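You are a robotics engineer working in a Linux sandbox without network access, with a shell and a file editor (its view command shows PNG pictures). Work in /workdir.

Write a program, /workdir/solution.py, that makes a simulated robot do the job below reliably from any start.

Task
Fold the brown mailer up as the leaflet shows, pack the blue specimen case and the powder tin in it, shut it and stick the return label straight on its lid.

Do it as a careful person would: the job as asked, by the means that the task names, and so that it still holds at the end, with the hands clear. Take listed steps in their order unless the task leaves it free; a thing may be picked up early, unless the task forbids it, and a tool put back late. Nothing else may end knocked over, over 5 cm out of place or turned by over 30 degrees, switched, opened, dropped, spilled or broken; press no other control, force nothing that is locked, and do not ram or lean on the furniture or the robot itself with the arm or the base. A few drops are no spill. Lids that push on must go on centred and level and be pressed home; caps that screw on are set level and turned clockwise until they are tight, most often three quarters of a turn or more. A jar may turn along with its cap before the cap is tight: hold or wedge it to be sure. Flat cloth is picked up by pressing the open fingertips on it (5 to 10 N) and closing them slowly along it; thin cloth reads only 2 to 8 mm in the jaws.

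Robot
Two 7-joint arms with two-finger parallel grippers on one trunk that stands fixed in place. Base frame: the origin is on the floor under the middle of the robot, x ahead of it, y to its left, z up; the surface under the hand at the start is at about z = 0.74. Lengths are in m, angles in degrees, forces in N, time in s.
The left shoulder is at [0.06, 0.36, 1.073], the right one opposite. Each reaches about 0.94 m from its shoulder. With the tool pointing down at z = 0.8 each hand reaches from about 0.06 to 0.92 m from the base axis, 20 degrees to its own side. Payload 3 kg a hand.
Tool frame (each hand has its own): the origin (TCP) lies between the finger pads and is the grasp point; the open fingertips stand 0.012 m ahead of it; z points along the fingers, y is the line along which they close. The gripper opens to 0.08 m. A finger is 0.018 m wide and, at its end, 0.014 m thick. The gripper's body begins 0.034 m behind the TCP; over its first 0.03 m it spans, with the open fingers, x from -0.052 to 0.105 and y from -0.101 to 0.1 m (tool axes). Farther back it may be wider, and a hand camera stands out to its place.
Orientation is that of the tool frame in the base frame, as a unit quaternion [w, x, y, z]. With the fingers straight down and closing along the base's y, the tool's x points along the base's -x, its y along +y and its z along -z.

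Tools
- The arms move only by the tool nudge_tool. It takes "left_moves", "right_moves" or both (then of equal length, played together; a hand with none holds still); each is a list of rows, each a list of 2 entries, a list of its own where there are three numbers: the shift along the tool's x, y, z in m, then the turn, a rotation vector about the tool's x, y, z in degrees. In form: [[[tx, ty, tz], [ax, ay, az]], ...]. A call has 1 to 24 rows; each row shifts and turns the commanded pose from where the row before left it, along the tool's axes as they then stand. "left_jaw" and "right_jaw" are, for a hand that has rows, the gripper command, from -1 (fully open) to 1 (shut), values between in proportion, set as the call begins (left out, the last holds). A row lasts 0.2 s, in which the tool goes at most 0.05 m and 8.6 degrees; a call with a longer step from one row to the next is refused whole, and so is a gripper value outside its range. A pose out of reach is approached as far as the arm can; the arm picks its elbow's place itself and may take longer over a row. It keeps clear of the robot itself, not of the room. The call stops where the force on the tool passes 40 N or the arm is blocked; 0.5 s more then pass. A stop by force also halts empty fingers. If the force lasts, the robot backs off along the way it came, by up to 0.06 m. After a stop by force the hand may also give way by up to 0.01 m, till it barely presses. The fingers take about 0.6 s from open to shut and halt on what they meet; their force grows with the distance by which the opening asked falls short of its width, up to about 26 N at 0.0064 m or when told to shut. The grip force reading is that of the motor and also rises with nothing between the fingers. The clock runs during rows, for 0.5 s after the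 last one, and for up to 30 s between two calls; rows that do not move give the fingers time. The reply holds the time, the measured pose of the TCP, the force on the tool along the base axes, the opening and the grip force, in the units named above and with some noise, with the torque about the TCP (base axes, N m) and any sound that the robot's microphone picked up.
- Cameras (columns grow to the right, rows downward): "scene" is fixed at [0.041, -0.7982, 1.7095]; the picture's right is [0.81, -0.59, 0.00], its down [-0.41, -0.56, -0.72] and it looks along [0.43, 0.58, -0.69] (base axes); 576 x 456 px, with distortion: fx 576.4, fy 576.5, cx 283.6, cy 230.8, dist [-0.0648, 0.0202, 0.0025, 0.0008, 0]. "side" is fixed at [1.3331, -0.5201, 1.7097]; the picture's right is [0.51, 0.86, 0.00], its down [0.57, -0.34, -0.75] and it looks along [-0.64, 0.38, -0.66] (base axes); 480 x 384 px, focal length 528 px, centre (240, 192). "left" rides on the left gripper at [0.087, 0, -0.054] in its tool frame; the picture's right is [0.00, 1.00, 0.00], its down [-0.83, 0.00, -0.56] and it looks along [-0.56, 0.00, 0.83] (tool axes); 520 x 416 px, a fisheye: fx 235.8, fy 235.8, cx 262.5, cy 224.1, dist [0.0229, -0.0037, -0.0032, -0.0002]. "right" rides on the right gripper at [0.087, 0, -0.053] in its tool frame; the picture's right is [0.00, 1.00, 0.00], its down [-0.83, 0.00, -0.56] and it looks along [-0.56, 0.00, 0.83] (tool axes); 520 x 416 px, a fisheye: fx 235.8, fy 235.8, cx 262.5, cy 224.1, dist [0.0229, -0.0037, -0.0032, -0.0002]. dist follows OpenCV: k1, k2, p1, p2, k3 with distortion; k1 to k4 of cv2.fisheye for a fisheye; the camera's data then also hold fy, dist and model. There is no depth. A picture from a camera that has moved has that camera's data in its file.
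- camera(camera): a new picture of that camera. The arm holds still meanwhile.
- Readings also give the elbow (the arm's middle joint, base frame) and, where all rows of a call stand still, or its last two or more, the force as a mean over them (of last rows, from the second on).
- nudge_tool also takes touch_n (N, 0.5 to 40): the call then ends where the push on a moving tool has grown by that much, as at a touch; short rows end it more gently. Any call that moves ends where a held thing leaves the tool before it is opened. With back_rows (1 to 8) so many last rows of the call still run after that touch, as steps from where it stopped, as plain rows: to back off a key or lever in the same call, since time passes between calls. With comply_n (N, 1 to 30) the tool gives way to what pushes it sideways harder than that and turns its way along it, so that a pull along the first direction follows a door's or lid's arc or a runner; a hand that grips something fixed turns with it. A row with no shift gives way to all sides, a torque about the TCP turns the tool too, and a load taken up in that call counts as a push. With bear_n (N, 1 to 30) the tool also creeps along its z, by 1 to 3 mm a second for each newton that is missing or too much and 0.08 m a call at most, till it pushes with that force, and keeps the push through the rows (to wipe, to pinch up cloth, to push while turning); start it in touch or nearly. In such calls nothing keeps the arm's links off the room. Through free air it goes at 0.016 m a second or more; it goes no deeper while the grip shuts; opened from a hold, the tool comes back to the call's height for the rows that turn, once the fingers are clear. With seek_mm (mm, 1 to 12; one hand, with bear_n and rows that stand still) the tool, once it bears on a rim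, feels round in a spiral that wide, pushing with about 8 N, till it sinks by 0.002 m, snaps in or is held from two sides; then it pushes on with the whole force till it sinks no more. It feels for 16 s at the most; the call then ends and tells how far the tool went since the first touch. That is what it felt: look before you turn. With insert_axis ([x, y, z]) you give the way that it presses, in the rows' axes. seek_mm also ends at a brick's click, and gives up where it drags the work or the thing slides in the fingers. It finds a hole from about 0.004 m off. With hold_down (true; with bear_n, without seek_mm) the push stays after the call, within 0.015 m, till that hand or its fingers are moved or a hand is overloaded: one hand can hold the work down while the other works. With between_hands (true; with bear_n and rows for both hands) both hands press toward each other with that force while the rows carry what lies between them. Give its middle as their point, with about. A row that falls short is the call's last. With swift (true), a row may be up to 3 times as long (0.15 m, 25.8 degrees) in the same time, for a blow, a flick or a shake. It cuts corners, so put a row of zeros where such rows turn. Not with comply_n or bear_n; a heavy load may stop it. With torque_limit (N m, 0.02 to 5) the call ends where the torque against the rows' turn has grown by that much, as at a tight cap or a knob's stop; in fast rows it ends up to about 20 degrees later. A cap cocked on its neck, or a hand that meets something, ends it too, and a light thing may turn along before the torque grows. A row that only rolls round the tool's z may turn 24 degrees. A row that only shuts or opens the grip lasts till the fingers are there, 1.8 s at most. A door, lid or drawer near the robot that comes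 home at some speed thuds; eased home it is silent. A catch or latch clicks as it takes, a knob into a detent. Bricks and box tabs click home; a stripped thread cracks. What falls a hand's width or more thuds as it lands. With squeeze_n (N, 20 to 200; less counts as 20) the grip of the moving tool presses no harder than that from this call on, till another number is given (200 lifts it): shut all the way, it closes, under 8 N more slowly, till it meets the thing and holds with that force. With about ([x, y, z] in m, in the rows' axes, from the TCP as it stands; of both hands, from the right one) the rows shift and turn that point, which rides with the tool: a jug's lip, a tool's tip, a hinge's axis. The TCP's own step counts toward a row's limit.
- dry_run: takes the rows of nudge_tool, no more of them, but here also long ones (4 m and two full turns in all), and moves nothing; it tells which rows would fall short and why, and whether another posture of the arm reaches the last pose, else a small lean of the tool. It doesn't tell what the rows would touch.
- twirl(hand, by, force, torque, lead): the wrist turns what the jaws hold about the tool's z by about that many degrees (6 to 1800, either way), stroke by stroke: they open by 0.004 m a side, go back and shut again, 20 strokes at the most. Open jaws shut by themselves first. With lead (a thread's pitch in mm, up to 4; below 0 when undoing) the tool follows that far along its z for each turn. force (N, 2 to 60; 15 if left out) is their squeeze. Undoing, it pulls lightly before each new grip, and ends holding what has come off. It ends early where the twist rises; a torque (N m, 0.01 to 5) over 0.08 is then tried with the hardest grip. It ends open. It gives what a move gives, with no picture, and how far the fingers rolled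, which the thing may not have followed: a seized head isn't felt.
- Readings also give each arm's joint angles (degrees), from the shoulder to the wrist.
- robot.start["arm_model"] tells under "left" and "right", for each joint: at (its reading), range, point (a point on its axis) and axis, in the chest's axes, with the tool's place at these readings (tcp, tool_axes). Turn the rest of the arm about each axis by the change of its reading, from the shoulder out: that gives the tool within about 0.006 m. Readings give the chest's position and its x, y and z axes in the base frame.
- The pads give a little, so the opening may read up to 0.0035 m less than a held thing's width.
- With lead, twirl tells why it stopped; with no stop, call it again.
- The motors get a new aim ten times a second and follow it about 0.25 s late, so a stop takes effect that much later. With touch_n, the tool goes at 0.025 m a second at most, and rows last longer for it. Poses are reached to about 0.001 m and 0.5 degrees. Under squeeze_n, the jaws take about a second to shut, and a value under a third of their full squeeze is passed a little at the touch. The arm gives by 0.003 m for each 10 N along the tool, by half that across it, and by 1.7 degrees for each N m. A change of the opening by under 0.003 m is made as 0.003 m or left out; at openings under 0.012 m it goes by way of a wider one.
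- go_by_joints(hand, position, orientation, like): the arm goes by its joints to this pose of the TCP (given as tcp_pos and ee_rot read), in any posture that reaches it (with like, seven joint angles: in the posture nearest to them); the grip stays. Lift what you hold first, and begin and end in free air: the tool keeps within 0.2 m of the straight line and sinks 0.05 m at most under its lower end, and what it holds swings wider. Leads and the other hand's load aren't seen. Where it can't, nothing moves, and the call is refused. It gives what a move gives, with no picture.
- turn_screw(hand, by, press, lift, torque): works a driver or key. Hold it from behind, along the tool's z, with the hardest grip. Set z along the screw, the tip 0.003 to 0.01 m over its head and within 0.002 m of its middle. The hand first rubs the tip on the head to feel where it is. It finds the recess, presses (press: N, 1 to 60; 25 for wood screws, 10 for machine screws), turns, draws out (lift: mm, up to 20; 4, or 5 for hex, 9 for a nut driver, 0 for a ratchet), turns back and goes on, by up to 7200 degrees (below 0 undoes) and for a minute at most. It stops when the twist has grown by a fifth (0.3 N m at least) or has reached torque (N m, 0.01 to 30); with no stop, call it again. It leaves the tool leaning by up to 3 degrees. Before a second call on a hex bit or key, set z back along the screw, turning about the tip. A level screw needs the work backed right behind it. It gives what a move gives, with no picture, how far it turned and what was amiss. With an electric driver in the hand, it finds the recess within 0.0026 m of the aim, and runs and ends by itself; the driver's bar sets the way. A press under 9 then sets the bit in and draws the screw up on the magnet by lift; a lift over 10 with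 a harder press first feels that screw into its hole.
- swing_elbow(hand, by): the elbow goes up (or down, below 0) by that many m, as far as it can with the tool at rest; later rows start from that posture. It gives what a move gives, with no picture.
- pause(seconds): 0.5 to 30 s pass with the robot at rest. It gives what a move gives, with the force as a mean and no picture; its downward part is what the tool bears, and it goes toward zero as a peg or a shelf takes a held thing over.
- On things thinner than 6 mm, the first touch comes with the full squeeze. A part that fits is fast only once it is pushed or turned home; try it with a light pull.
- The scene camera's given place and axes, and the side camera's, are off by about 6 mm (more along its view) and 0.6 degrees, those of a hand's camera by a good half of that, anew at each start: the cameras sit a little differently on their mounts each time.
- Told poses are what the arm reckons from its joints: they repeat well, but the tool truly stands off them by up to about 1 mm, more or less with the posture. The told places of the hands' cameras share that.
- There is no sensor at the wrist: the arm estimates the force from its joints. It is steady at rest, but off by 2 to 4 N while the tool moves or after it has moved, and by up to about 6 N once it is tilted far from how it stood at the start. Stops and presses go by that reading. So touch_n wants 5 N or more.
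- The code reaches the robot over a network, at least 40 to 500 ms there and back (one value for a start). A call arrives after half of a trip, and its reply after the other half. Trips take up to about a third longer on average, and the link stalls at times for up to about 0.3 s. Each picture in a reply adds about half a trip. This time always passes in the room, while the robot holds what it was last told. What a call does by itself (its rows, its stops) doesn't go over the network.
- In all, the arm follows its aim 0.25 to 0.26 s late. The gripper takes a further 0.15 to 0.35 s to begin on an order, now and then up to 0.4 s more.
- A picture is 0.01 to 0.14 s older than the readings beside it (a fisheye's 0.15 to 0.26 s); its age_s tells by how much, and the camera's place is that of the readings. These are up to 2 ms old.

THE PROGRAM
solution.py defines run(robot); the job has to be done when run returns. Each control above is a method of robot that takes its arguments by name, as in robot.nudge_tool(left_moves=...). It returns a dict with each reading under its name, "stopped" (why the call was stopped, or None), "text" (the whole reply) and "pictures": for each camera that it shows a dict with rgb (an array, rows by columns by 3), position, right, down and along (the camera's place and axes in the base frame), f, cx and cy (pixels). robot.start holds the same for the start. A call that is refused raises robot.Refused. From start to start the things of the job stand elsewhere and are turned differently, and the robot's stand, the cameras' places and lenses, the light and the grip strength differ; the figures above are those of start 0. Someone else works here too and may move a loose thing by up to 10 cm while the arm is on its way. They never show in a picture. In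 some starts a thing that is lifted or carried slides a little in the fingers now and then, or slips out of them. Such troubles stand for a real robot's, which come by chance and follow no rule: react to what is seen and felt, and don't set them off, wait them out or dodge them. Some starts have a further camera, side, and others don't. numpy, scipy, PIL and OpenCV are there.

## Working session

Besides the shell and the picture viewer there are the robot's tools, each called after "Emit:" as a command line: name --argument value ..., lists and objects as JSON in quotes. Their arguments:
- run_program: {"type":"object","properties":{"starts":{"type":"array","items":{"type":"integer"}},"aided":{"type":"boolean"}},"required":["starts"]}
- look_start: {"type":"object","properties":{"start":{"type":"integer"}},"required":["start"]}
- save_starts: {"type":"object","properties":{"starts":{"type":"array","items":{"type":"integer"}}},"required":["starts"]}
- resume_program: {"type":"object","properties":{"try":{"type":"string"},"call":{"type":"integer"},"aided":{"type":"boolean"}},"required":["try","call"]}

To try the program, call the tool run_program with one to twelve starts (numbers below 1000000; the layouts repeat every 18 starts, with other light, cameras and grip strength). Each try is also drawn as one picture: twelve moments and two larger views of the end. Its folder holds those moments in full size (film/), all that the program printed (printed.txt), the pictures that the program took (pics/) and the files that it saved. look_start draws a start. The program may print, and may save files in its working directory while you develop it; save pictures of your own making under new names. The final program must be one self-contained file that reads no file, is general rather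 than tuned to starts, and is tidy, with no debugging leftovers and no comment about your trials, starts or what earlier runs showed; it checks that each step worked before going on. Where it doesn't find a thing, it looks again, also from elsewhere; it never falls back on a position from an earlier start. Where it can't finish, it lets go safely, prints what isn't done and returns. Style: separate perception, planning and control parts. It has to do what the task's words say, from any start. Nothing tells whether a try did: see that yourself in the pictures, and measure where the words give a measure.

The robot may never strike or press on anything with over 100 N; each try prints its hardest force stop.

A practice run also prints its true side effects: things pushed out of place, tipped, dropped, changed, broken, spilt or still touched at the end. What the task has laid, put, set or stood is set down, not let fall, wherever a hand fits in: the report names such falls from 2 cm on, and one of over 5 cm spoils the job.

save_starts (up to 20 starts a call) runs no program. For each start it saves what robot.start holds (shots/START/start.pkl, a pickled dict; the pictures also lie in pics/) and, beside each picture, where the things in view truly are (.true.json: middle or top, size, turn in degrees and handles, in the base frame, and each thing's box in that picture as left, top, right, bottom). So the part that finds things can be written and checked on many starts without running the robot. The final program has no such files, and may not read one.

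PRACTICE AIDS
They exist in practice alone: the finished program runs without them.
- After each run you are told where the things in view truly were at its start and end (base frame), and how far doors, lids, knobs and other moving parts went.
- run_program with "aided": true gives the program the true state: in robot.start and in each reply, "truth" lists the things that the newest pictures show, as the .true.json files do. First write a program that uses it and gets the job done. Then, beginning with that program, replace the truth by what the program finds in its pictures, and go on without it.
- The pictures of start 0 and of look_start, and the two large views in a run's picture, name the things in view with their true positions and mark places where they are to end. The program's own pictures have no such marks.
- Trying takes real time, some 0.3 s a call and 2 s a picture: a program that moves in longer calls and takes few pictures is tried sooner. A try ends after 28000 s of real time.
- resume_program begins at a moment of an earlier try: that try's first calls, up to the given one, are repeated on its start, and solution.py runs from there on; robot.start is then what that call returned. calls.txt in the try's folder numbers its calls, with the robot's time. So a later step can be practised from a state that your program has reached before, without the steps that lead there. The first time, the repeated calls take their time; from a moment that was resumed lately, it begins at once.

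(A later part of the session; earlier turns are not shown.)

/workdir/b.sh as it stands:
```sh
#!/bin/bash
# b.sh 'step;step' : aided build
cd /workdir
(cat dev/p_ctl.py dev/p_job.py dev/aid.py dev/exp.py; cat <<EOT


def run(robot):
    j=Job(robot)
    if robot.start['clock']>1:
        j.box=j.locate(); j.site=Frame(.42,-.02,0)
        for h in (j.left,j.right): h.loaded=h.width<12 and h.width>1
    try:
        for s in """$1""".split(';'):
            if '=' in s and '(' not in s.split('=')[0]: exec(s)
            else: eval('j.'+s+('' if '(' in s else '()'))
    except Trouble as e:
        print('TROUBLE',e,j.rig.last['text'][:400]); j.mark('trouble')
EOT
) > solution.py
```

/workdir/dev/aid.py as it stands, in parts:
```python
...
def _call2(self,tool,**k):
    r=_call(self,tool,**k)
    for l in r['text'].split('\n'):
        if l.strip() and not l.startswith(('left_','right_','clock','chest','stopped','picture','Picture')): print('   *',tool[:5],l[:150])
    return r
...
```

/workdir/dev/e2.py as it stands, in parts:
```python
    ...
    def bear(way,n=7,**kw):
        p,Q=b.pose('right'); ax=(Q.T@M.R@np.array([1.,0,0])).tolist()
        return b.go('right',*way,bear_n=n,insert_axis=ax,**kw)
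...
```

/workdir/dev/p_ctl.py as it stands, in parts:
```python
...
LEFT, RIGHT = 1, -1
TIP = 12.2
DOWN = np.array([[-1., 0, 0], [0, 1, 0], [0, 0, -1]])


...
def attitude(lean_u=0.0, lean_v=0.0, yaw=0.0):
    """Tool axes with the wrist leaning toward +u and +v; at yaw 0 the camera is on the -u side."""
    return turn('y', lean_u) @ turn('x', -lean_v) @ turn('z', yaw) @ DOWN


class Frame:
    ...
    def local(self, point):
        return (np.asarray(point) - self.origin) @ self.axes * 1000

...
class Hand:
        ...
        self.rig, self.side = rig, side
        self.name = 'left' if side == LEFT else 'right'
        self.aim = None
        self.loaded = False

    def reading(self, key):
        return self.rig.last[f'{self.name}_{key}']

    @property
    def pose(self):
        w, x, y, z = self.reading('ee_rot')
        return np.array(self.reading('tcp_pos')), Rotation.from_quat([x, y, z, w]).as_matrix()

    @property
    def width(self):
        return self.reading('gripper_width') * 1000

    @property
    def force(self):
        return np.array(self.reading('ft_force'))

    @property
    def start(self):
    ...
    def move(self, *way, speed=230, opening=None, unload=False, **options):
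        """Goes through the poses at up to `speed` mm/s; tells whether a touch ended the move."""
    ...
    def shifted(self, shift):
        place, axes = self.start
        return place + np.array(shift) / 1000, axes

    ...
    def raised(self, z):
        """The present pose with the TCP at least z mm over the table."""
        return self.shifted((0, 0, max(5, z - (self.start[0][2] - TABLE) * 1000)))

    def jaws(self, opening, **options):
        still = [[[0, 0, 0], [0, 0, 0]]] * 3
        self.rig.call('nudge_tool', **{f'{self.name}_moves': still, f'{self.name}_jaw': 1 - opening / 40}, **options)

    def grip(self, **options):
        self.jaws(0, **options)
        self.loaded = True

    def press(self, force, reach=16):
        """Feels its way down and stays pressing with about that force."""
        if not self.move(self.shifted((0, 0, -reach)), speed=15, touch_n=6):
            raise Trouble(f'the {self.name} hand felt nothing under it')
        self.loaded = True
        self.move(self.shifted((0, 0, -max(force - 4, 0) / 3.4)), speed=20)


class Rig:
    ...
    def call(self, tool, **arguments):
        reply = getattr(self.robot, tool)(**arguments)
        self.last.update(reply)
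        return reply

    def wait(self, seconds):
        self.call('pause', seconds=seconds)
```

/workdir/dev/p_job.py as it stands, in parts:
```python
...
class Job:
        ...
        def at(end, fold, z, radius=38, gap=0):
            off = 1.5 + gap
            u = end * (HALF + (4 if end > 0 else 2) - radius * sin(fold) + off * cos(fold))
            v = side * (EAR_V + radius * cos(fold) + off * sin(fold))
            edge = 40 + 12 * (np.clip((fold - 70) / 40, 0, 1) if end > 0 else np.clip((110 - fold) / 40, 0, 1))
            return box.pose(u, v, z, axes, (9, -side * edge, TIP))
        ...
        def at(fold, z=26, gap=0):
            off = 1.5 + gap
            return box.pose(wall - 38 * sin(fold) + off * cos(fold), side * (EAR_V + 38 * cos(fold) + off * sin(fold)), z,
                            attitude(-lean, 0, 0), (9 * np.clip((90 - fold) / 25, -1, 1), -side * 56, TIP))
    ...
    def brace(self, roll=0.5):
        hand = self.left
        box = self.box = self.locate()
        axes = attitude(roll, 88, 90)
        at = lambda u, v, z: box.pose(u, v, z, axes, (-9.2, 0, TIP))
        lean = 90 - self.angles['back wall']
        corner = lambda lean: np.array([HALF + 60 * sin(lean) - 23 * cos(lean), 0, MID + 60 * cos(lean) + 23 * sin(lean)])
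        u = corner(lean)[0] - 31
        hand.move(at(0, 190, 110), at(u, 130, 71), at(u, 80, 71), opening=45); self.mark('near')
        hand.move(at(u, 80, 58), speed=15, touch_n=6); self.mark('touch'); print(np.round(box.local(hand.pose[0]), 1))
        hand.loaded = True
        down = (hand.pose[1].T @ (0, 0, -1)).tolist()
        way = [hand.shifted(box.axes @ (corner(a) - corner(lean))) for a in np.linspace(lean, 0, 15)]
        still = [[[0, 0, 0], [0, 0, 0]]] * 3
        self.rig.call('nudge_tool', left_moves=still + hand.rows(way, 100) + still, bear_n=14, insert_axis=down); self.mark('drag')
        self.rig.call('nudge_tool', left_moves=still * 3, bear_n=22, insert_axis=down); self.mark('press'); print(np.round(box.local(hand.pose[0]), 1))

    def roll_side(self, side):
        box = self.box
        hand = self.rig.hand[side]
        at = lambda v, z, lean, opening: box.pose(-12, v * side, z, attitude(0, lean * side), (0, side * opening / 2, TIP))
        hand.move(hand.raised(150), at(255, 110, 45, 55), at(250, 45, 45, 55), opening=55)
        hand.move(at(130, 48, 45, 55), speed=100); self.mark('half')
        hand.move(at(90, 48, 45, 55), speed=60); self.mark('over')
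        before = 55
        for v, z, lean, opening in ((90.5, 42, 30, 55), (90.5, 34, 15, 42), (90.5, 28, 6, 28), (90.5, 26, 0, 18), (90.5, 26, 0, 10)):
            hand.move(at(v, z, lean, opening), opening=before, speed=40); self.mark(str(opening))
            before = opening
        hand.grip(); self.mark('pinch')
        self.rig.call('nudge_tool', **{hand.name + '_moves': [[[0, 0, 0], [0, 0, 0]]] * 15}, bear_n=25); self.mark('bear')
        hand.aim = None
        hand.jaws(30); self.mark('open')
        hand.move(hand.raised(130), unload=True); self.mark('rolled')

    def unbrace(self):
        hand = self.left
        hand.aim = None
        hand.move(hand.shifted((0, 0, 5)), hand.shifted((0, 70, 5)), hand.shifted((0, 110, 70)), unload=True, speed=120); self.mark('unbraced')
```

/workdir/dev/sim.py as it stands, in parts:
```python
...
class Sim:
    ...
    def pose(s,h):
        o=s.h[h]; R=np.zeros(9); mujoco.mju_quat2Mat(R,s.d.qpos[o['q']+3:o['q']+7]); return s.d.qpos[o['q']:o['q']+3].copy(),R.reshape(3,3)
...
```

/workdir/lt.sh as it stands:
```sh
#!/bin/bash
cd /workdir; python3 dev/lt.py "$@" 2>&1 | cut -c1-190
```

Emit:
resume_program --try "034_start0" --call 172 --aided true

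```text
start 0: the program ran to its end; ended at 334 s after 14 calls; force stops 0; side effects: parcel left front ear is still touched; parcel left back ear is still touched; picture: runs/035_start0/film.png
truly, at the start (base frame, m): brown mailer middle [0.535, -0.007, 0.741], turned -93.0 degrees; blue specimen case middle [0.519, 0.277, 0.749], turned -102.0 degrees; brown mailer inside top [0.539, -0.007, 0.743], turned -93.0 degrees; powder tin middle [0.634, 0.325, 0.749], turned -96.0 degrees; return label middle [0.531, -0.348, 0.816], turned -86.0 degrees; brown mailer right wall top middle [0.526, -0.162, 0.741], turned to -0.0 degrees (shut 90.0, open 0.0); brown mailer right outer wall middle [0.528, -0.127, 0.741], turned to -0.0 degrees (shut 90.0, open 0.0); brown mailer right inner wall middle [0.524, -0.196, 0.741], turned to -0.0 degrees (shut 90.0, open 0.0); brown mailer right front ear middle [0.447, -0.11, 0.741], turned to -0.0 degrees (shut 90.0, open 0.0); brown mailer right back ear middle [0.61, -0.119, 0.741], turned to 0.0 degrees (shut 90.0, open 0.0); label feeder middle [0.574, -0.346, 0.777], turned -86.0 degrees; brown mailer left inner wall middle [0.545, 0.181, 0.741], turned to -0.0 degrees (shut 90.0, open 0.0); brown mailer front wall middle [0.452, -0.002, 0.741], turned to 0.0 degrees (shut 90.0, open 0.0); brown mailer back wall middle [0.618, -0.012, 0.741], turned to -0.0 degrees (shut 90.0, open 0.0); brown mailer left wall top middle [0.543, 0.147, 0.741], turned to -0.0 degrees (shut 90.0, open 0.0); brown mailer right lid wing middle [0.693, -0.116, 0.741], turned to 0.0 degrees (shut 90.0, open 0.0)
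truly, at the end (base frame, m): brown mailer middle [0.432, -0.027, 0.741], turned -89.0 degrees; blue specimen case middle [0.519, 0.277, 0.749], turned -102.0 degrees; brown mailer inside top [0.436, -0.027, 0.743], turned -89.0 degrees; powder tin middle [0.634, 0.325, 0.749], turned -96.0 degrees; return label middle [0.531, -0.348, 0.816], turned -86.0 degrees; brown mailer left front ear middle [0.4, 0.06, 0.773], turned to 84.9 degrees (shut 90.0, open 0.0); brown mailer left back ear middle [0.46, 0.058, 0.771], turned to 90.9 degrees (shut 90.0, open 0.0); brown mailer right wall top middle [0.432, -0.112, 0.806], turned to 69.9 degrees (shut 90.0, open 0.0); brown mailer right lid wing middle [0.483, -0.127, 0.854], turned to 0.1 degrees (shut 90.0, open 0.0); brown mailer left lid wing middle [0.482, 0.073, 0.854], turned to 0.1 degrees (shut 90.0, open 0.0); brown mailer left outer wall middle [0.431, 0.093, 0.742], turned to 0.5 degrees (shut 90.0, open 0.0); brown mailer left wall top middle [0.43, 0.128, 0.742], turned to -0.1 degrees (shut 90.0, open 0.0); brown mailer right inner wall middle [0.432, -0.108, 0.776], turned to 107.7 degrees (shut 90.0, open 0.0); brown mailer right outer wall middle [0.433, -0.115, 0.773], turned to 89.8 degrees (shut 90.0, open 0.0); brown mailer right front ear middle [0.402, -0.112, 0.773], turned to 89.5 degrees (shut 90.0, open 0.0); brown mailer lid middle [0.483, -0.027, 0.854], turned to -0.1 degrees (shut 90.0, open 0.0)
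truly, parts that move: brown mailer right wall top turns from 90 (shut) to 0 (open) degrees: -0 at the start, -0 to 80.5 on the way, 69.9 at the end; brown mailer right outer wall turns from 90 (shut) to 0 (open) degrees: -0 at the start, -0 to 90.4 on the way, 89.8 at the end; brown mailer right inner wall turns from 90 (shut) to 0 (open) degrees: -0 at the start, -0 to 109.1 on the way, 107.7 at the end; brown mailer right front ear turns from 90 (shut) to 0 (open) degrees: -0 at the start, -0 to 90.1 on the way, 89.5 at the end; brown mailer right back ear turns from 90 (shut) to 0 (open) degrees: 0 at the start, 0 to 0 on the way, 0 at the end; brown mailer left inner wall turns from 90 (shut) to 0 (open) degrees: -0 at the start, -0 to -0 on the way, -0 at the end; brown mailer front wall turns from 90 (shut) to 0 (open) degrees: 0 at the start, 0 to 87.4 on the way, 86.8 at the end; brown mailer back wall turns from 90 (shut) to 0 (open) degrees: -0 at the start, -0 to -0 on the way, -0 at the end
   * camer taken
   * nudge right joints allow a turn about the tool's z of: [80.0, -240.0]
   * nudge right joints allow a turn about the tool's z of: [130.0, -290.0]
   * nudge right joints allow a turn about the tool's z of: [130.0, -290.0]
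   * camer taken
touch    t321 [0.432, -0.027, 0.741] 0.7 tilt 0 rwt=70 riw=108 lfe=85 row=90 lbe=92 rfe=90 fw=87 F [-2  3  8] [0 1 2] w 45.0 0.0
   tip [-12.1 -87.4  68. ]
   * nudge right joints allow a turn about the tool's z of: [130.0, -290.0]
   * camer taken
bear10   t324 [0.432, -0.027, 0.741] 0.7 tilt 0 rwt=70 riw=108 lfe=85 row=90 lbe=92 rfe=90 fw=87 F [-2  3  7] [-2  0  8] w 45.0 0.0
   tip [-12.  -87.   67.4]
   * nudge right joints allow a turn about the tool's z of: [130.0, -290.0]
   * camer taken
bear20   t327 [0.432, -0.027, 0.741] 0.7 tilt 0 rwt=70 riw=108 row=90 lfe=85 rfe=90 lbe=92 fw=87 F [-1  3  7] [-5 -3 19] w 45.0 0.0
   tip [-11.8 -86.4  67.2]
   * nudge right joints allow a turn about the tool's z of: [130.0, -290.0]
   * camer taken
bear30   t331 [0.432, -0.027, 0.741] 0.7 tilt 0 rwt=70 riw=108 row=90 lfe=85 rfe=90 lbe=91 fw=87 F [-1  4  7] [-8 -5 30] w 45.0 0.0
   tip [-11.7 -86.3  67.1]
   * nudge right joints allow a turn about the tool's z of: [90.0, -250.0]
   * nudge right joints allow a turn about the tool's z of: [80.0, -240.0]
   * camer taken
up       t333 [0.432, -0.027, 0.741] 0.7 tilt 0 lfe=85 lbe=91 rwt=70 riw=108 row=90 rfe=90 F [-1  3  6] [ 1  0 -1] w 45.0 0.0
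clock: 330.7
left_tcp_pos: [0.4282, 0.0659, 0.8102]
left_ee_rot: [0.496, 0.51, -0.504, 0.49]
left_ft_force: [-1.2, 3.5, 6.7]
left_mean force: [-0.89, 3.49, 6.65]
left_wrist_torque: [0.06, 0.13, 0.38]
left_gripper_width: 0.045
left_grasp_force: 0.0
left_joint angles: [-16.0, 41.3, 27.6, 137.7, 94.2, 70.3, 3.7]
left_elbow: [0.3238, 0.396, 1.262]
right_tcp_pos: [0.4213, -0.1135, 0.8193]
right_ee_rot: [0.001, -0.006, 1.0, 0.003]
right_ft_force: [-7.9, -5.0, 29.5]
right_mean force: [-7.75, -4.91, 29.25]
right_wrist_torque: [0.06, -0.01, -0.02]
right_gripper_width: 0.0
right_grasp_force: 19.2
right_joint angles: [33.5, 12.5, 0.7, 149.0, 0.3, 18.3, 33.3]
right_elbow: [0.1839, -0.2769, 1.3638]
right joints allow a turn about the tool's z of: [130.0, -290.0]
chest position: [-0.0006, 0.0001, 1.073]
chest axes: [[1.0, 0.0, 0.0006], [0.0, 1.0, 0.0], [-0.0006, 0.0, 1.0]]
```

```bash
cd /workdir && sed -i "s/('left_','right_','clock','chest','stopped','picture','Picture')/('left_','right_','left joints','right joints','taken','clock','chest','stopped','picture','Picture')/" dev/aid.py && cat > dev/exp.py <<'E'
STILL=[[[0,0,0],[0,0,0]]]
def _x(self):
    h=self.right; box=self.box
    loc=lambda: print('   tip',np.round(box.local(h.pose[0]+h.pose[1][:,2]*.0122),1))
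    def photo():
        h.move(box.pose(-10,-30,150,attitude(0,0,-90)),box.pose(-10,-70,75,attitude(0,0,-90)),opening=80)
        self.rig.call('camera',camera='right')
        h.move(box.pose(-10,-70,150,attitude(0,0,-90)),box.pose(-12,-85,120))
    h.move(box.pose(-12,-85,120),opening=40)
    h.move(box.pose(-12,-85,60),box.pose(-12,-85,26),speed=100)
    h.grip(); self.mark('pinch'); loc()
    self.rig.wait(2); self.mark('pinch'); loc()
    for n in (10,20,30):
        r=self.rig.call('nudge_tool',right_moves=STILL*10,bear_n=n); self.mark('bear%d'%n); loc()
    h.jaws(30); self.mark('open'); loc()
    r=self.rig.call('nudge_tool',right_moves=STILL*10,bear_n=30); self.mark('bear'); loc()
    h.aim=None
    h.move(h.raised(130),unload=True); self.mark('up')
    self.left.aim=None
    self.left.move(self.left.shifted((0,0,12)),self.left.shifted((0,70,25)),self.left.shifted((0,150,70)),speed=100); self.mark('unbraced')
    photo()
Job.x=_x
E
./b.sh "x"
```

```text
(no output)
```

Emit:
resume_program --try "034_start0" --call 172 --aided true

```text
start 0: the program ran to its end; ended at 356 s after 25 calls; force stops 0; side effects: none; picture: runs/036_start0/film.png
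truly, at the start (base frame, m): brown mailer middle [0.535, -0.007, 0.741], turned -93.0 degrees; blue specimen case middle [0.519, 0.277, 0.749], turned -102.0 degrees; brown mailer inside top [0.539, -0.007, 0.743], turned -93.0 degrees; powder tin middle [0.634, 0.325, 0.749], turned -96.0 degrees; return label middle [0.531, -0.348, 0.816], turned -86.0 degrees; brown mailer right wall top middle [0.526, -0.162, 0.741], turned to -0.0 degrees (shut 90.0, open 0.0); brown mailer right outer wall middle [0.528, -0.127, 0.741], turned to -0.0 degrees (shut 90.0, open 0.0); brown mailer right inner wall middle [0.524, -0.196, 0.741], turned to -0.0 degrees (shut 90.0, open 0.0); brown mailer right front ear middle [0.447, -0.11, 0.741], turned to -0.0 degrees (shut 90.0, open 0.0); brown mailer right back ear middle [0.61, -0.119, 0.741], turned to 0.0 degrees (shut 90.0, open 0.0); label feeder middle [0.574, -0.346, 0.777], turned -86.0 degrees; brown mailer left inner wall middle [0.545, 0.181, 0.741], turned to -0.0 degrees (shut 90.0, open 0.0); brown mailer front wall middle [0.452, -0.002, 0.741], turned to 0.0 degrees (shut 90.0, open 0.0); brown mailer back wall middle [0.618, -0.012, 0.741], turned to -0.0 degrees (shut 90.0, open 0.0); brown mailer left wall top middle [0.543, 0.147, 0.741], turned to -0.0 degrees (shut 90.0, open 0.0); brown mailer right lid wing middle [0.693, -0.116, 0.741], turned to 0.0 degrees (shut 90.0, open 0.0)
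truly, at the end (base frame, m): brown mailer middle [0.434, -0.028, 0.741], turned -87.0 degrees; blue specimen case middle [0.519, 0.277, 0.749], turned -102.0 degrees; brown mailer inside top [0.438, -0.028, 0.743], turned -87.0 degrees; powder tin middle [0.634, 0.325, 0.749], turned -96.0 degrees; return label middle [0.531, -0.348, 0.816], turned -86.0 degrees; brown mailer right wall top middle [0.438, -0.113, 0.804], turned to 90.7 degrees (shut 90.0, open 0.0); brown mailer right lid wing middle [0.49, -0.126, 0.854], turned to 0.1 degrees (shut 90.0, open 0.0); brown mailer right inner wall middle [0.438, -0.109, 0.774], turned to 88.6 degrees (shut 90.0, open 0.0); brown mailer right outer wall middle [0.438, -0.116, 0.773], turned to 89.6 degrees (shut 90.0, open 0.0); brown mailer right front ear middle [0.408, -0.114, 0.772], turned to 89.4 degrees (shut 90.0, open 0.0); brown mailer lid middle [0.485, -0.026, 0.854], turned to -0.6 degrees (shut 90.0, open 0.0); brown mailer right back ear middle [0.466, -0.112, 0.771], turned to 89.4 degrees (shut 90.0, open 0.0); brown mailer tuck flap middle [0.486, -0.026, 0.932], turned to 0.0 degrees (shut 90.0, open 0.0); brown mailer front wall middle [0.382, -0.03, 0.773], turned to 88.3 degrees (shut 90.0, open 0.0); brown mailer left inner wall middle [0.426, 0.161, 0.742], turned to 0.2 degrees (shut 90.0, open 0.0); brown mailer back wall middle [0.485, -0.026, 0.773], turned to 90.3 degrees (shut 90.0, open 0.0)
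truly, parts that move: brown mailer right wall top turns from 90 (shut) to 0 (open) degrees: -0 at the start, -0 to 90.8 on the way, 90.7 at the end; brown mailer right outer wall turns from 90 (shut) to 0 (open) degrees: -0 at the start, -0 to 90.4 on the way, 89.6 at the end; brown mailer right inner wall turns from 90 (shut) to 0 (open) degrees: -0 at the start, -0 to 111.4 on the way, 88.6 at the end; brown mailer right front ear turns from 90 (shut) to 0 (open) degrees: -0 at the start, -0 to 90 on the way, 89.4 at the end; brown mailer right back ear turns from 90 (shut) to 0 (open) degrees: 0 at the start, 0 to 90 on the way, 89.4 at the end; brown mailer left inner wall turns from 90 (shut) to 0 (open) degrees: -0 at the start, -0 to 0.2 on the way, 0.2 at the end; brown mailer front wall turns from 90 (shut) to 0 (open) degrees: 0 at the start, 0 to 88.3 on the way, 88.3 at the end; brown mailer back wall turns from 90 (shut) to 0 (open) degrees: -0 at the start, -0 to 90.5 on the way, 90.3 at the end
pinch    t321 [0.432, -0.027, 0.742] 0.7 tilt 0 riw=111 row=90 rfe=90 rwt=69 rbe=90 lfe=86 lbe=93 fw=88 F [-1  4 19] [ 0 -1  0] w 44.5 9.1
   tip [-12.1 -85.2  25.7]
pinch    t325 [0.432, -0.027, 0.742] 0.7 tilt 0 riw=111 row=90 rfe=90 rwt=69 rbe=90 lfe=86 lbe=93 fw=88 F [-1  4 19] [1 1 0] w 44.5 9.1
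   tip [-12.1 -85.3  25.7]
bear10   t328 [0.432, -0.027, 0.741] 0.6 tilt 0 riw=111 row=90 rfe=90 rwt=69 rbe=90 lfe=86 lbe=93 fw=88 F [ 0  4 18] [-2 -1 10] w 44.5 9.1
   tip [-12.1 -85.2  25.6]
bear20   t331 [0.432, -0.027, 0.741] 0.6 tilt 0 riw=111 row=90 rfe=90 rwt=69 rbe=90 lfe=86 lbe=93 fw=88 F [ 0  4 18] [-5 -4 21] w 44.5 9.1
   tip [-12.  -85.1  25.6]
   * nudge heard: click
bear30   t335 [0.432, -0.027, 0.741] 0.6 tilt 0 riw=99 row=90 rfe=90 rwt=82 rbe=90 lfe=86 lbe=93 fw=88 F [ 0  4 18] [-7 -5 28] w 44.5 9.4
   tip [-11.6 -84.8  23.9]
open     t337 [0.432, -0.027, 0.741] 1.0 tilt 0 riw=98 row=90 rfe=89 rwt=82 rbe=90 lfe=86 lbe=93 fw=88 F [-3  2 19] [1 0 0] w 44.2 30.4
   tip [-11.5 -84.2  23.8]
bear     t341 [0.432, -0.027, 0.741] 1.0 tilt 0 riw=89 row=90 rfe=90 rwt=91 rbe=90 lfe=86 lbe=93 fw=88 F [-2  2 18] [-6  0 28] w 44.2 30.4
   tip [-11.2 -82.8  19.2]
up       t344 [0.432, -0.027, 0.741] 1.0 tilt 0 lfe=86 lbe=93 rwt=91 riw=89 row=90 rfe=89 F [-2  2 18] [ 0  0 -1] w 44.2 30.4
unbraced t347 [0.432, -0.027, 0.741] 1.0 tilt 0 rwt=91 riw=89 row=90 rfe=89 rbe=90 fw=88 bw=90 F [-2  0  4] [0 0 0] w 45.0 30.4
```

```bash
cd /workdir && ls runs/036_start0/pics | grep right | tail -3; cp $(ls runs/036_start0/pics/*right.png | tail -1) v/a.png; tail -8 runs/036_start0/calls.txt | tr '\n' ';'
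```

```text
237_right.json
237_right.png
190 342.6 s nudge_tool;191 343.6 s nudge_tool;192 343.9 s camera;193 346.9 s nudge_tool;194 347.2 s camera;195 351.9 s nudge_tool;196 352.3 s camera;197 356.3 s nudge_tool;
```

View /workdir/v/a.png

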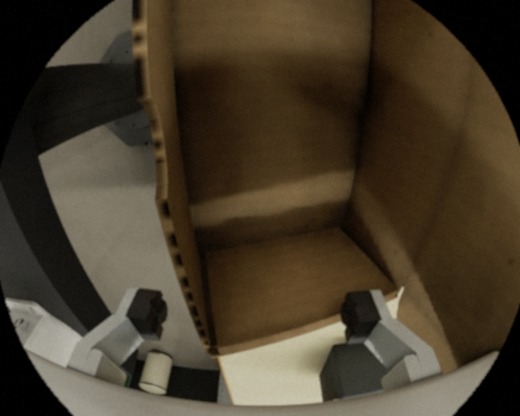

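```bash
cd /workdir && python3 - <<'E'
s=open('dev/p_job.py').read()
a=s.index("        before = 55\n"); 
s=s[:a]+'''        before = 55
        for v, z, lean, opening in ((90.5, 42, 30, 55), (90.5, 34, 15, 42), (90.5, 28, 6, 28), (90.5, 24, 0, 22)):
            hand.move(at(v, z, lean, opening), opening=before, speed=40)
            before = opening
        self.mark('22')
        for _ in range(5):
            hand.move(at(90, 30, 0, 10), opening=0, speed=12); self.mark('pinch')
            if hand.width < 9.9:
                hand.bear(30); self.mark('bear')
                hand.jaws(20)
                hand.bear(30); self.mark('palm'); print(np.round(box.local(hand.tip), 1))
                if box.local(hand.tip)[2] < 21:
                    break
            hand.jaws(30)
            hand.move(at(90, 24, 0, 10), speed=40); self.mark('again')
        hand.move(hand.raised(130), unload=True); self.mark('rolled')

    def unbrace(self):
        hand = self.left
        hand.aim = None
        hand.move(hand.shifted((0, 0, 14)), hand.shifted((0, 70, 25)), hand.shifted((0, 110, 70)), unload=True, speed=120); self.mark('unbraced')
'''
open('dev/p_job.py','w').write(s)
s=open('dev/p_ctl.py').read()
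s=s.replace('''    @property
    def width(self):''','''    @property
    def tip(self):
        place, axes = self.pose
        return place + axes[:, 2] * TIP / 1000

    @property
    def width(self):''')
s=s.replace('''    def press(self, force, reach=16):''','''    def bear(self, force, rows=10, **options):
        """Creeps on till it pushes with that force."""
        self.aim = None
        self.rig.call('nudge_tool', **{f'{self.name}_moves': STILL * rows}, bear_n=force, **options)

    def press(self, force, reach=16):''')
s=s.replace("        still = [[[0, 0, 0], [0, 0, 0]]] * 3\n        self.rig.call('nudge_tool', **{f'{self.name}_moves': still,","        self.rig.call('nudge_tool', **{f'{self.name}_moves': STILL * 3,")
s=s.replace("TIP = 12.2\n","TIP = 12.2\nSTILL = [[[0, 0, 0], [0, 0, 0]]]\n")
open('dev/p_ctl.py','w').write(s)
E
echo > dev/exp.py; ./lt.sh lift_side-18 "let_go(1);hold_front(-1,0,35,50,2);brace;let_go(-1);roll_side(-1);unbrace;hold_front(-1,35,60,53,3);lift_side(1,0);roll_side(1);let_go(-1)" "[]" | grep -v '^   ' | tail -22; ./b.sh "hold_front(-1,35,60,53,2);lift_side(1,0);roll_side(1);let_go(-1)"
```

```text
over       t192 [ 0.422 -0.02   0.742] -89.1 tilt 0.1 fw=87 bw=87 lfe=82 lbe=86 rfe=90 rbe=90 row=89 rwt=38 riw=27 gap123
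22         t196 [ 0.423 -0.02   0.742] -89.1 tilt 0.1 fw=87 bw=87 lfe=82 lbe=86 rfe=89 rbe=89 row=89 rwt=78 riw=81 gap57
pinch      t197 [ 0.423 -0.021  0.744] -89.1 tilt 1.7 fw=87 bw=87 lfe=84 lbe=87 rfe=90 rbe=90 row=89 rwt=87 riw=94 gap64
bear       t200 [ 0.422 -0.02   0.742] -89.2 tilt 0.1 fw=87 bw=87 lfe=78 lbe=84 rfe=90 rbe=90 row=90 rwt=91 riw=90 gap63
palm       t203 [ 0.422 -0.02   0.742] -89.2 tilt 0.1 fw=88 bw=87 lfe=78 lbe=83 rfe=90 rbe=90 row=90 rwt=90 riw=88 gap63
[-12.3 -85.6  19.6]
rolled     t205 [ 0.422 -0.02   0.742] -89.2 tilt 0.1 fw=88 bw=87 lfe=78 lbe=83 rfe=90 rbe=90 row=90 rwt=89 riw=90 gap106
unbraced   t207 [ 0.422 -0.02   0.742] -89.2 tilt 0.1 fw=88 bw=87 lfe=81 lbe=83 rfe=90 rbe=90 row=90 rwt=89 riw=90 gap175
holding    t213 [ 0.422 -0.02   0.742] -89.2 tilt 0.5 fw=88 bw=87 lfe=81 lbe=83 rfe=90 rbe=90 row=90 rwt=89 riw=90 gap232
under      t218 [ 0.426 -0.02   0.762] -89.3 tilt 22.6 fw=88 bw=87 lfe=81 lbe=83 low=10 lwt=4 liw=4 rfe=90 rbe=90 row=90 rwt=88 riw=90 gap215
68         t222 [ 0.422 -0.02   0.743] -89.1 tilt 1.2 fw=88 bw=87 lfe=86 lbe=85 low=62 lwt=8 liw=7 rfe=90 rbe=90 row=90 rwt=88 riw=90 gap172
low        t223 [ 0.422 -0.02   0.742] -89.1 tilt 0.8 fw=88 bw=87 lfe=86 lbe=85 low=62 rfe=90 rbe=90 row=90 rwt=88 riw=90 gap133
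up         t226 [ 0.422 -0.021  0.742] -89.2 tilt 0.8 fw=88 bw=87 lfe=89 lbe=89 low=87 rfe=90 rbe=90 row=90 rwt=88 riw=91 gap116
back       t228 [ 0.422 -0.021  0.742] -89.0 tilt 0.6 fw=87 bw=87 lfe=84 lbe=85 low=48 rfe=90 rbe=90 row=90 rwt=88 riw=91 gap264
half       t233 [ 0.423 -0.021  0.742] -89.2 tilt 0.1 fw=87 bw=87 lfe=89 lbe=89 low=88 lwt=10 liw=8 rfe=90 rbe=90 row=90 rwt=88 riw=91 gap127
over       t234 [ 0.422 -0.021  0.742] -89.2 tilt 0.1 fw=87 bw=87 lfe=90 lbe=90 low=90 lwt=38 liw=26 rfe=90 rbe=90 row=90 rwt=88 riw=91 gap91
22         t238 [ 0.422 -0.021  0.742] -89.1 tilt 0.1 fw=87 bw=87 lfe=89 lbe=89 low=89 lwt=76 liw=85 rfe=90 rbe=90 row=90 rwt=88 riw=91 gap22
pinch      t239 [ 0.423 -0.019  0.744] -89.1 tilt 1.8 fw=87 bw=87 lfe=90 lbe=90 low=89 lwt=87 liw=94 rfe=90 rbe=90 row=90 rwt=88 riw=91 gap27
bear       t242 [ 0.422 -0.02   0.742] -88.9 tilt 0.1 fw=87 bw=87 lfe=90 lbe=90 low=90 lwt=91 liw=90 rfe=90 rbe=90 row=90 rwt=88 riw=91 gap27
palm       t245 [ 0.422 -0.02   0.742] -88.9 tilt 0.1 fw=87 bw=87 lfe=90 lbe=90 low=90 lwt=91 liw=88 rfe=90 rbe=90 row=90 rwt=88 riw=91 gap27
[-12.1  85.3  19.7]
rolled     t247 [ 0.422 -0.02   0.742] -89.0 tilt 0.1 fw=87 bw=87 lfe=90 lbe=90 low=90 lwt=89 liw=90 rfe=90 rbe=90 row=90 rwt=88 riw=91 gap49
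```

```bash
cd /workdir && sed -i 's/at(90, 30, 0, 10), opening=0, speed=12/at(90, 27, 0, 10), opening=0, speed=6/' dev/p_job.py && ./b.sh "hold_front(-1,35,60,53,2);lift_side(1,0);roll_side(1);let_go(-1)"
```

```text
(no output)
```

Emit:
resume_program --try "036_start0" --call 194 --aided true

```text
start 0: the program ran to its end; ended at 411 s after 43 calls; force stops 0; side effects: none; picture: runs/037_start0/film.png
truly, at the start (base frame, m): brown mailer middle [0.535, -0.007, 0.741], turned -93.0 degrees; blue specimen case middle [0.519, 0.277, 0.749], turned -102.0 degrees; brown mailer inside top [0.539, -0.007, 0.743], turned -93.0 degrees; powder tin middle [0.634, 0.325, 0.749], turned -96.0 degrees; return label middle [0.531, -0.348, 0.816], turned -86.0 degrees; brown mailer right wall top middle [0.526, -0.162, 0.741], turned to -0.0 degrees (shut 90.0, open 0.0); brown mailer right outer wall middle [0.528, -0.127, 0.741], turned to -0.0 degrees (shut 90.0, open 0.0); brown mailer right inner wall middle [0.524, -0.196, 0.741], turned to -0.0 degrees (shut 90.0, open 0.0); brown mailer right front ear middle [0.447, -0.11, 0.741], turned to -0.0 degrees (shut 90.0, open 0.0); brown mailer right back ear middle [0.61, -0.119, 0.741], turned to 0.0 degrees (shut 90.0, open 0.0); label feeder middle [0.574, -0.346, 0.777], turned -86.0 degrees; brown mailer left inner wall middle [0.545, 0.181, 0.741], turned to -0.0 degrees (shut 90.0, open 0.0); brown mailer front wall middle [0.452, -0.002, 0.741], turned to 0.0 degrees (shut 90.0, open 0.0); brown mailer back wall middle [0.618, -0.012, 0.741], turned to -0.0 degrees (shut 90.0, open 0.0); brown mailer left wall top middle [0.543, 0.147, 0.741], turned to -0.0 degrees (shut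 90.0, open 0.0); brown mailer right lid wing middle [0.693, -0.116, 0.741], turned to 0.0 degrees (shut 90.0, open 0.0)
truly, at the end (base frame, m): brown mailer middle [0.43, -0.026, 0.741], turned -88.0 degrees; blue specimen case middle [0.519, 0.277, 0.749], turned -102.0 degrees; brown mailer inside top [0.434, -0.026, 0.743], turned -88.0 degrees; powder tin middle [0.634, 0.325, 0.749], turned -96.0 degrees; return label middle [0.531, -0.348, 0.816], turned -86.0 degrees; brown mailer left lid wing middle [0.478, 0.075, 0.854], turned to 0.1 degrees (shut 90.0, open 0.0); brown mailer left wall top middle [0.428, 0.059, 0.804], turned to 93.5 degrees (shut 90.0, open 0.0); brown mailer left inner wall middle [0.428, 0.055, 0.773], turned to 85.9 degrees (shut 90.0, open 0.0); brown mailer left outer wall middle [0.428, 0.062, 0.773], turned to 89.6 degrees (shut 90.0, open 0.0); brown mailer left front ear middle [0.398, 0.058, 0.772], turned to 89.4 degrees (shut 90.0, open 0.0); brown mailer lid middle [0.481, -0.025, 0.854], turned to -0.1 degrees (shut 90.0, open 0.0); brown mailer left back ear middle [0.456, 0.059, 0.771], turned to 89.5 degrees (shut 90.0, open 0.0); brown mailer tuck flap middle [0.48, -0.025, 0.932], turned to 0.0 degrees (shut 90.0, open 0.0); brown mailer front wall middle [0.378, -0.028, 0.773], turned to 89.1 degrees (shut 90.0, open 0.0); brown mailer back wall middle [0.481, -0.025, 0.773], turned to 90.4 degrees (shut 90.0, open 0.0); brown mailer right wall top middle [0.433, -0.112, 0.804], turned to 92.2 degrees (shut 90.0, open 0.0)
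truly, parts that move: brown mailer right wall top turns from 90 (shut) to 0 (open) degrees: -0 at the start, -0 to 92.3 on the way, 92.2 at the end; brown mailer right outer wall turns from 90 (shut) to 0 (open) degrees: -0 at the start, -0 to 90.4 on the way, 89.6 at the end; brown mailer right inner wall turns from 90 (shut) to 0 (open) degrees: -0 at the start, -0 to 111.4 on the way, 87.1 at the end; brown mailer right front ear turns from 90 (shut) to 0 (open) degrees: -0 at the start, -0 to 90 on the way, 89.4 at the end; brown mailer right back ear turns from 90 (shut) to 0 (open) degrees: 0 at the start, 0 to 90 on the way, 89.4 at the end; brown mailer left inner wall turns from 90 (shut) to 0 (open) degrees: -0 at the start, -0 to 110.2 on the way, 85.9 at the end; brown mailer front wall turns from 90 (shut) to 0 (open) degrees: 0 at the start, 0 to 90.1 on the way, 89.1 at the end; brown mailer back wall turns from 90 (shut) to 0 (open) degrees: -0 at the start, -0 to 90.5 on the way, 90.4 at the end
holding  t356 [0.432, -0.026, 0.741] 1.0 tilt 0 rfe=89 rwt=91 riw=89 row=90 fw=88 rbe=89 bw=90 lfe=85 F [-1  2  4] [ 1 -3 12] w 45.0 2.9
under    t363 [0.436, -0.026, 0.762] 1.0 tilt 22 rfe=89 rwt=91 riw=89 row=90 fw=90 rbe=89 liw=5 lwt=6 bw=90 low=9 F [-1  2  3] [ 0 -3  2] w 80.1 2.9
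68       t368 [0.432, -0.025, 0.743] 1.0 tilt 1 rfe=89 rwt=92 riw=87 row=90 fw=90 liw=6 rbe=89 lwt=7 lfe=87 low=64 bw=90 F [1 1 1] [ 0  0 13] w 79.8 2.9
low      t370 [0.431, -0.025, 0.743] 1.0 tilt 1 rfe=89 rwt=92 riw=87 row=90 fw=90 lfe=87 low=64 rbe=89 lbe=89 F [-2  3  1] [ 0 -1 14] w 79.8 2.9
up       t375 [0.431, -0.026, 0.743] 1.0 tilt 1 rfe=89 rwt=92 riw=87 lfe=90 row=90 fw=90 low=90 rbe=89 lbe=90 F [0 7 3] [ 0  0 13] w 79.8 2.9
back     t378 [0.431, -0.026, 0.743] 1.0 tilt 1 rfe=89 rwt=92 riw=87 row=90 fw=90 rbe=89 bw=90 lfe=86 F [-1  2  3] [ 1  0 12] w 79.8 2.9
half     t384 [0.431, -0.026, 0.743] 1.3 tilt 1 lwt=9 rfe=89 liw=7 low=90 lfe=90 rwt=92 riw=87 row=90 fw=89 lbe=90 F [-2  4  0] [0 0 9] w 54.6 2.9
over     t386 [0.432, -0.026, 0.743] 0.6 tilt 1 lwt=51 liw=12 rfe=89 low=90 lfe=90 rwt=92 riw=87 lbe=90 row=90 fw=89 F [-1  8  5] [ 1 -1 10] w 55.4 2.9
22       t392 [0.431, -0.025, 0.742] 1.3 tilt 0 liw=58 low=90 lfe=90 lwt=99 rfe=89 lbe=90 rwt=92 riw=87 row=90 fw=88 rbe=90 F [ 0 -1  1] [0 0 9] w 28.6 2.9
pinch    t395 [0.431, -0.026, 0.742] 1.6 tilt 0 liw=110 low=90 lfe=90 lwt=70 rfe=89 lbe=90 rwt=92 riw=87 row=90 fw=88 rbe=90 F [ 2  4 -1] [-1 -3  9] w 9.1 2.9
   * nudge heard: click
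bear     t398 [0.431, -0.026, 0.741] 1.3 tilt 0 liw=98 low=90 lfe=90 lwt=83 lbe=90 rfe=89 rwt=92 riw=87 row=90 fw=88 rbe=90 F [-4 14 31] [ 1 -2  8] w 9.6 2.9
palm     t403 [0.431, -0.026, 0.741] 1.3 tilt 0 liw=86 low=90 lfe=90 lwt=94 lbe=90 rfe=89 rwt=92 riw=87 row=90 fw=88 rbe=90 F [-6  8 31] [ 1 -2  8] w 20.5 2.9
[-12.1  82.9  19.6]
rolled   t406 [0.431, -0.026, 0.742] 1.3 tilt 0 rfe=89 rwt=92 riw=87 row=90 fw=89 lwt=94 rbe=89 liw=86 low=90 lfe=89 F [0 0 1] [-1 -2  9] w 20.5 2.9
```

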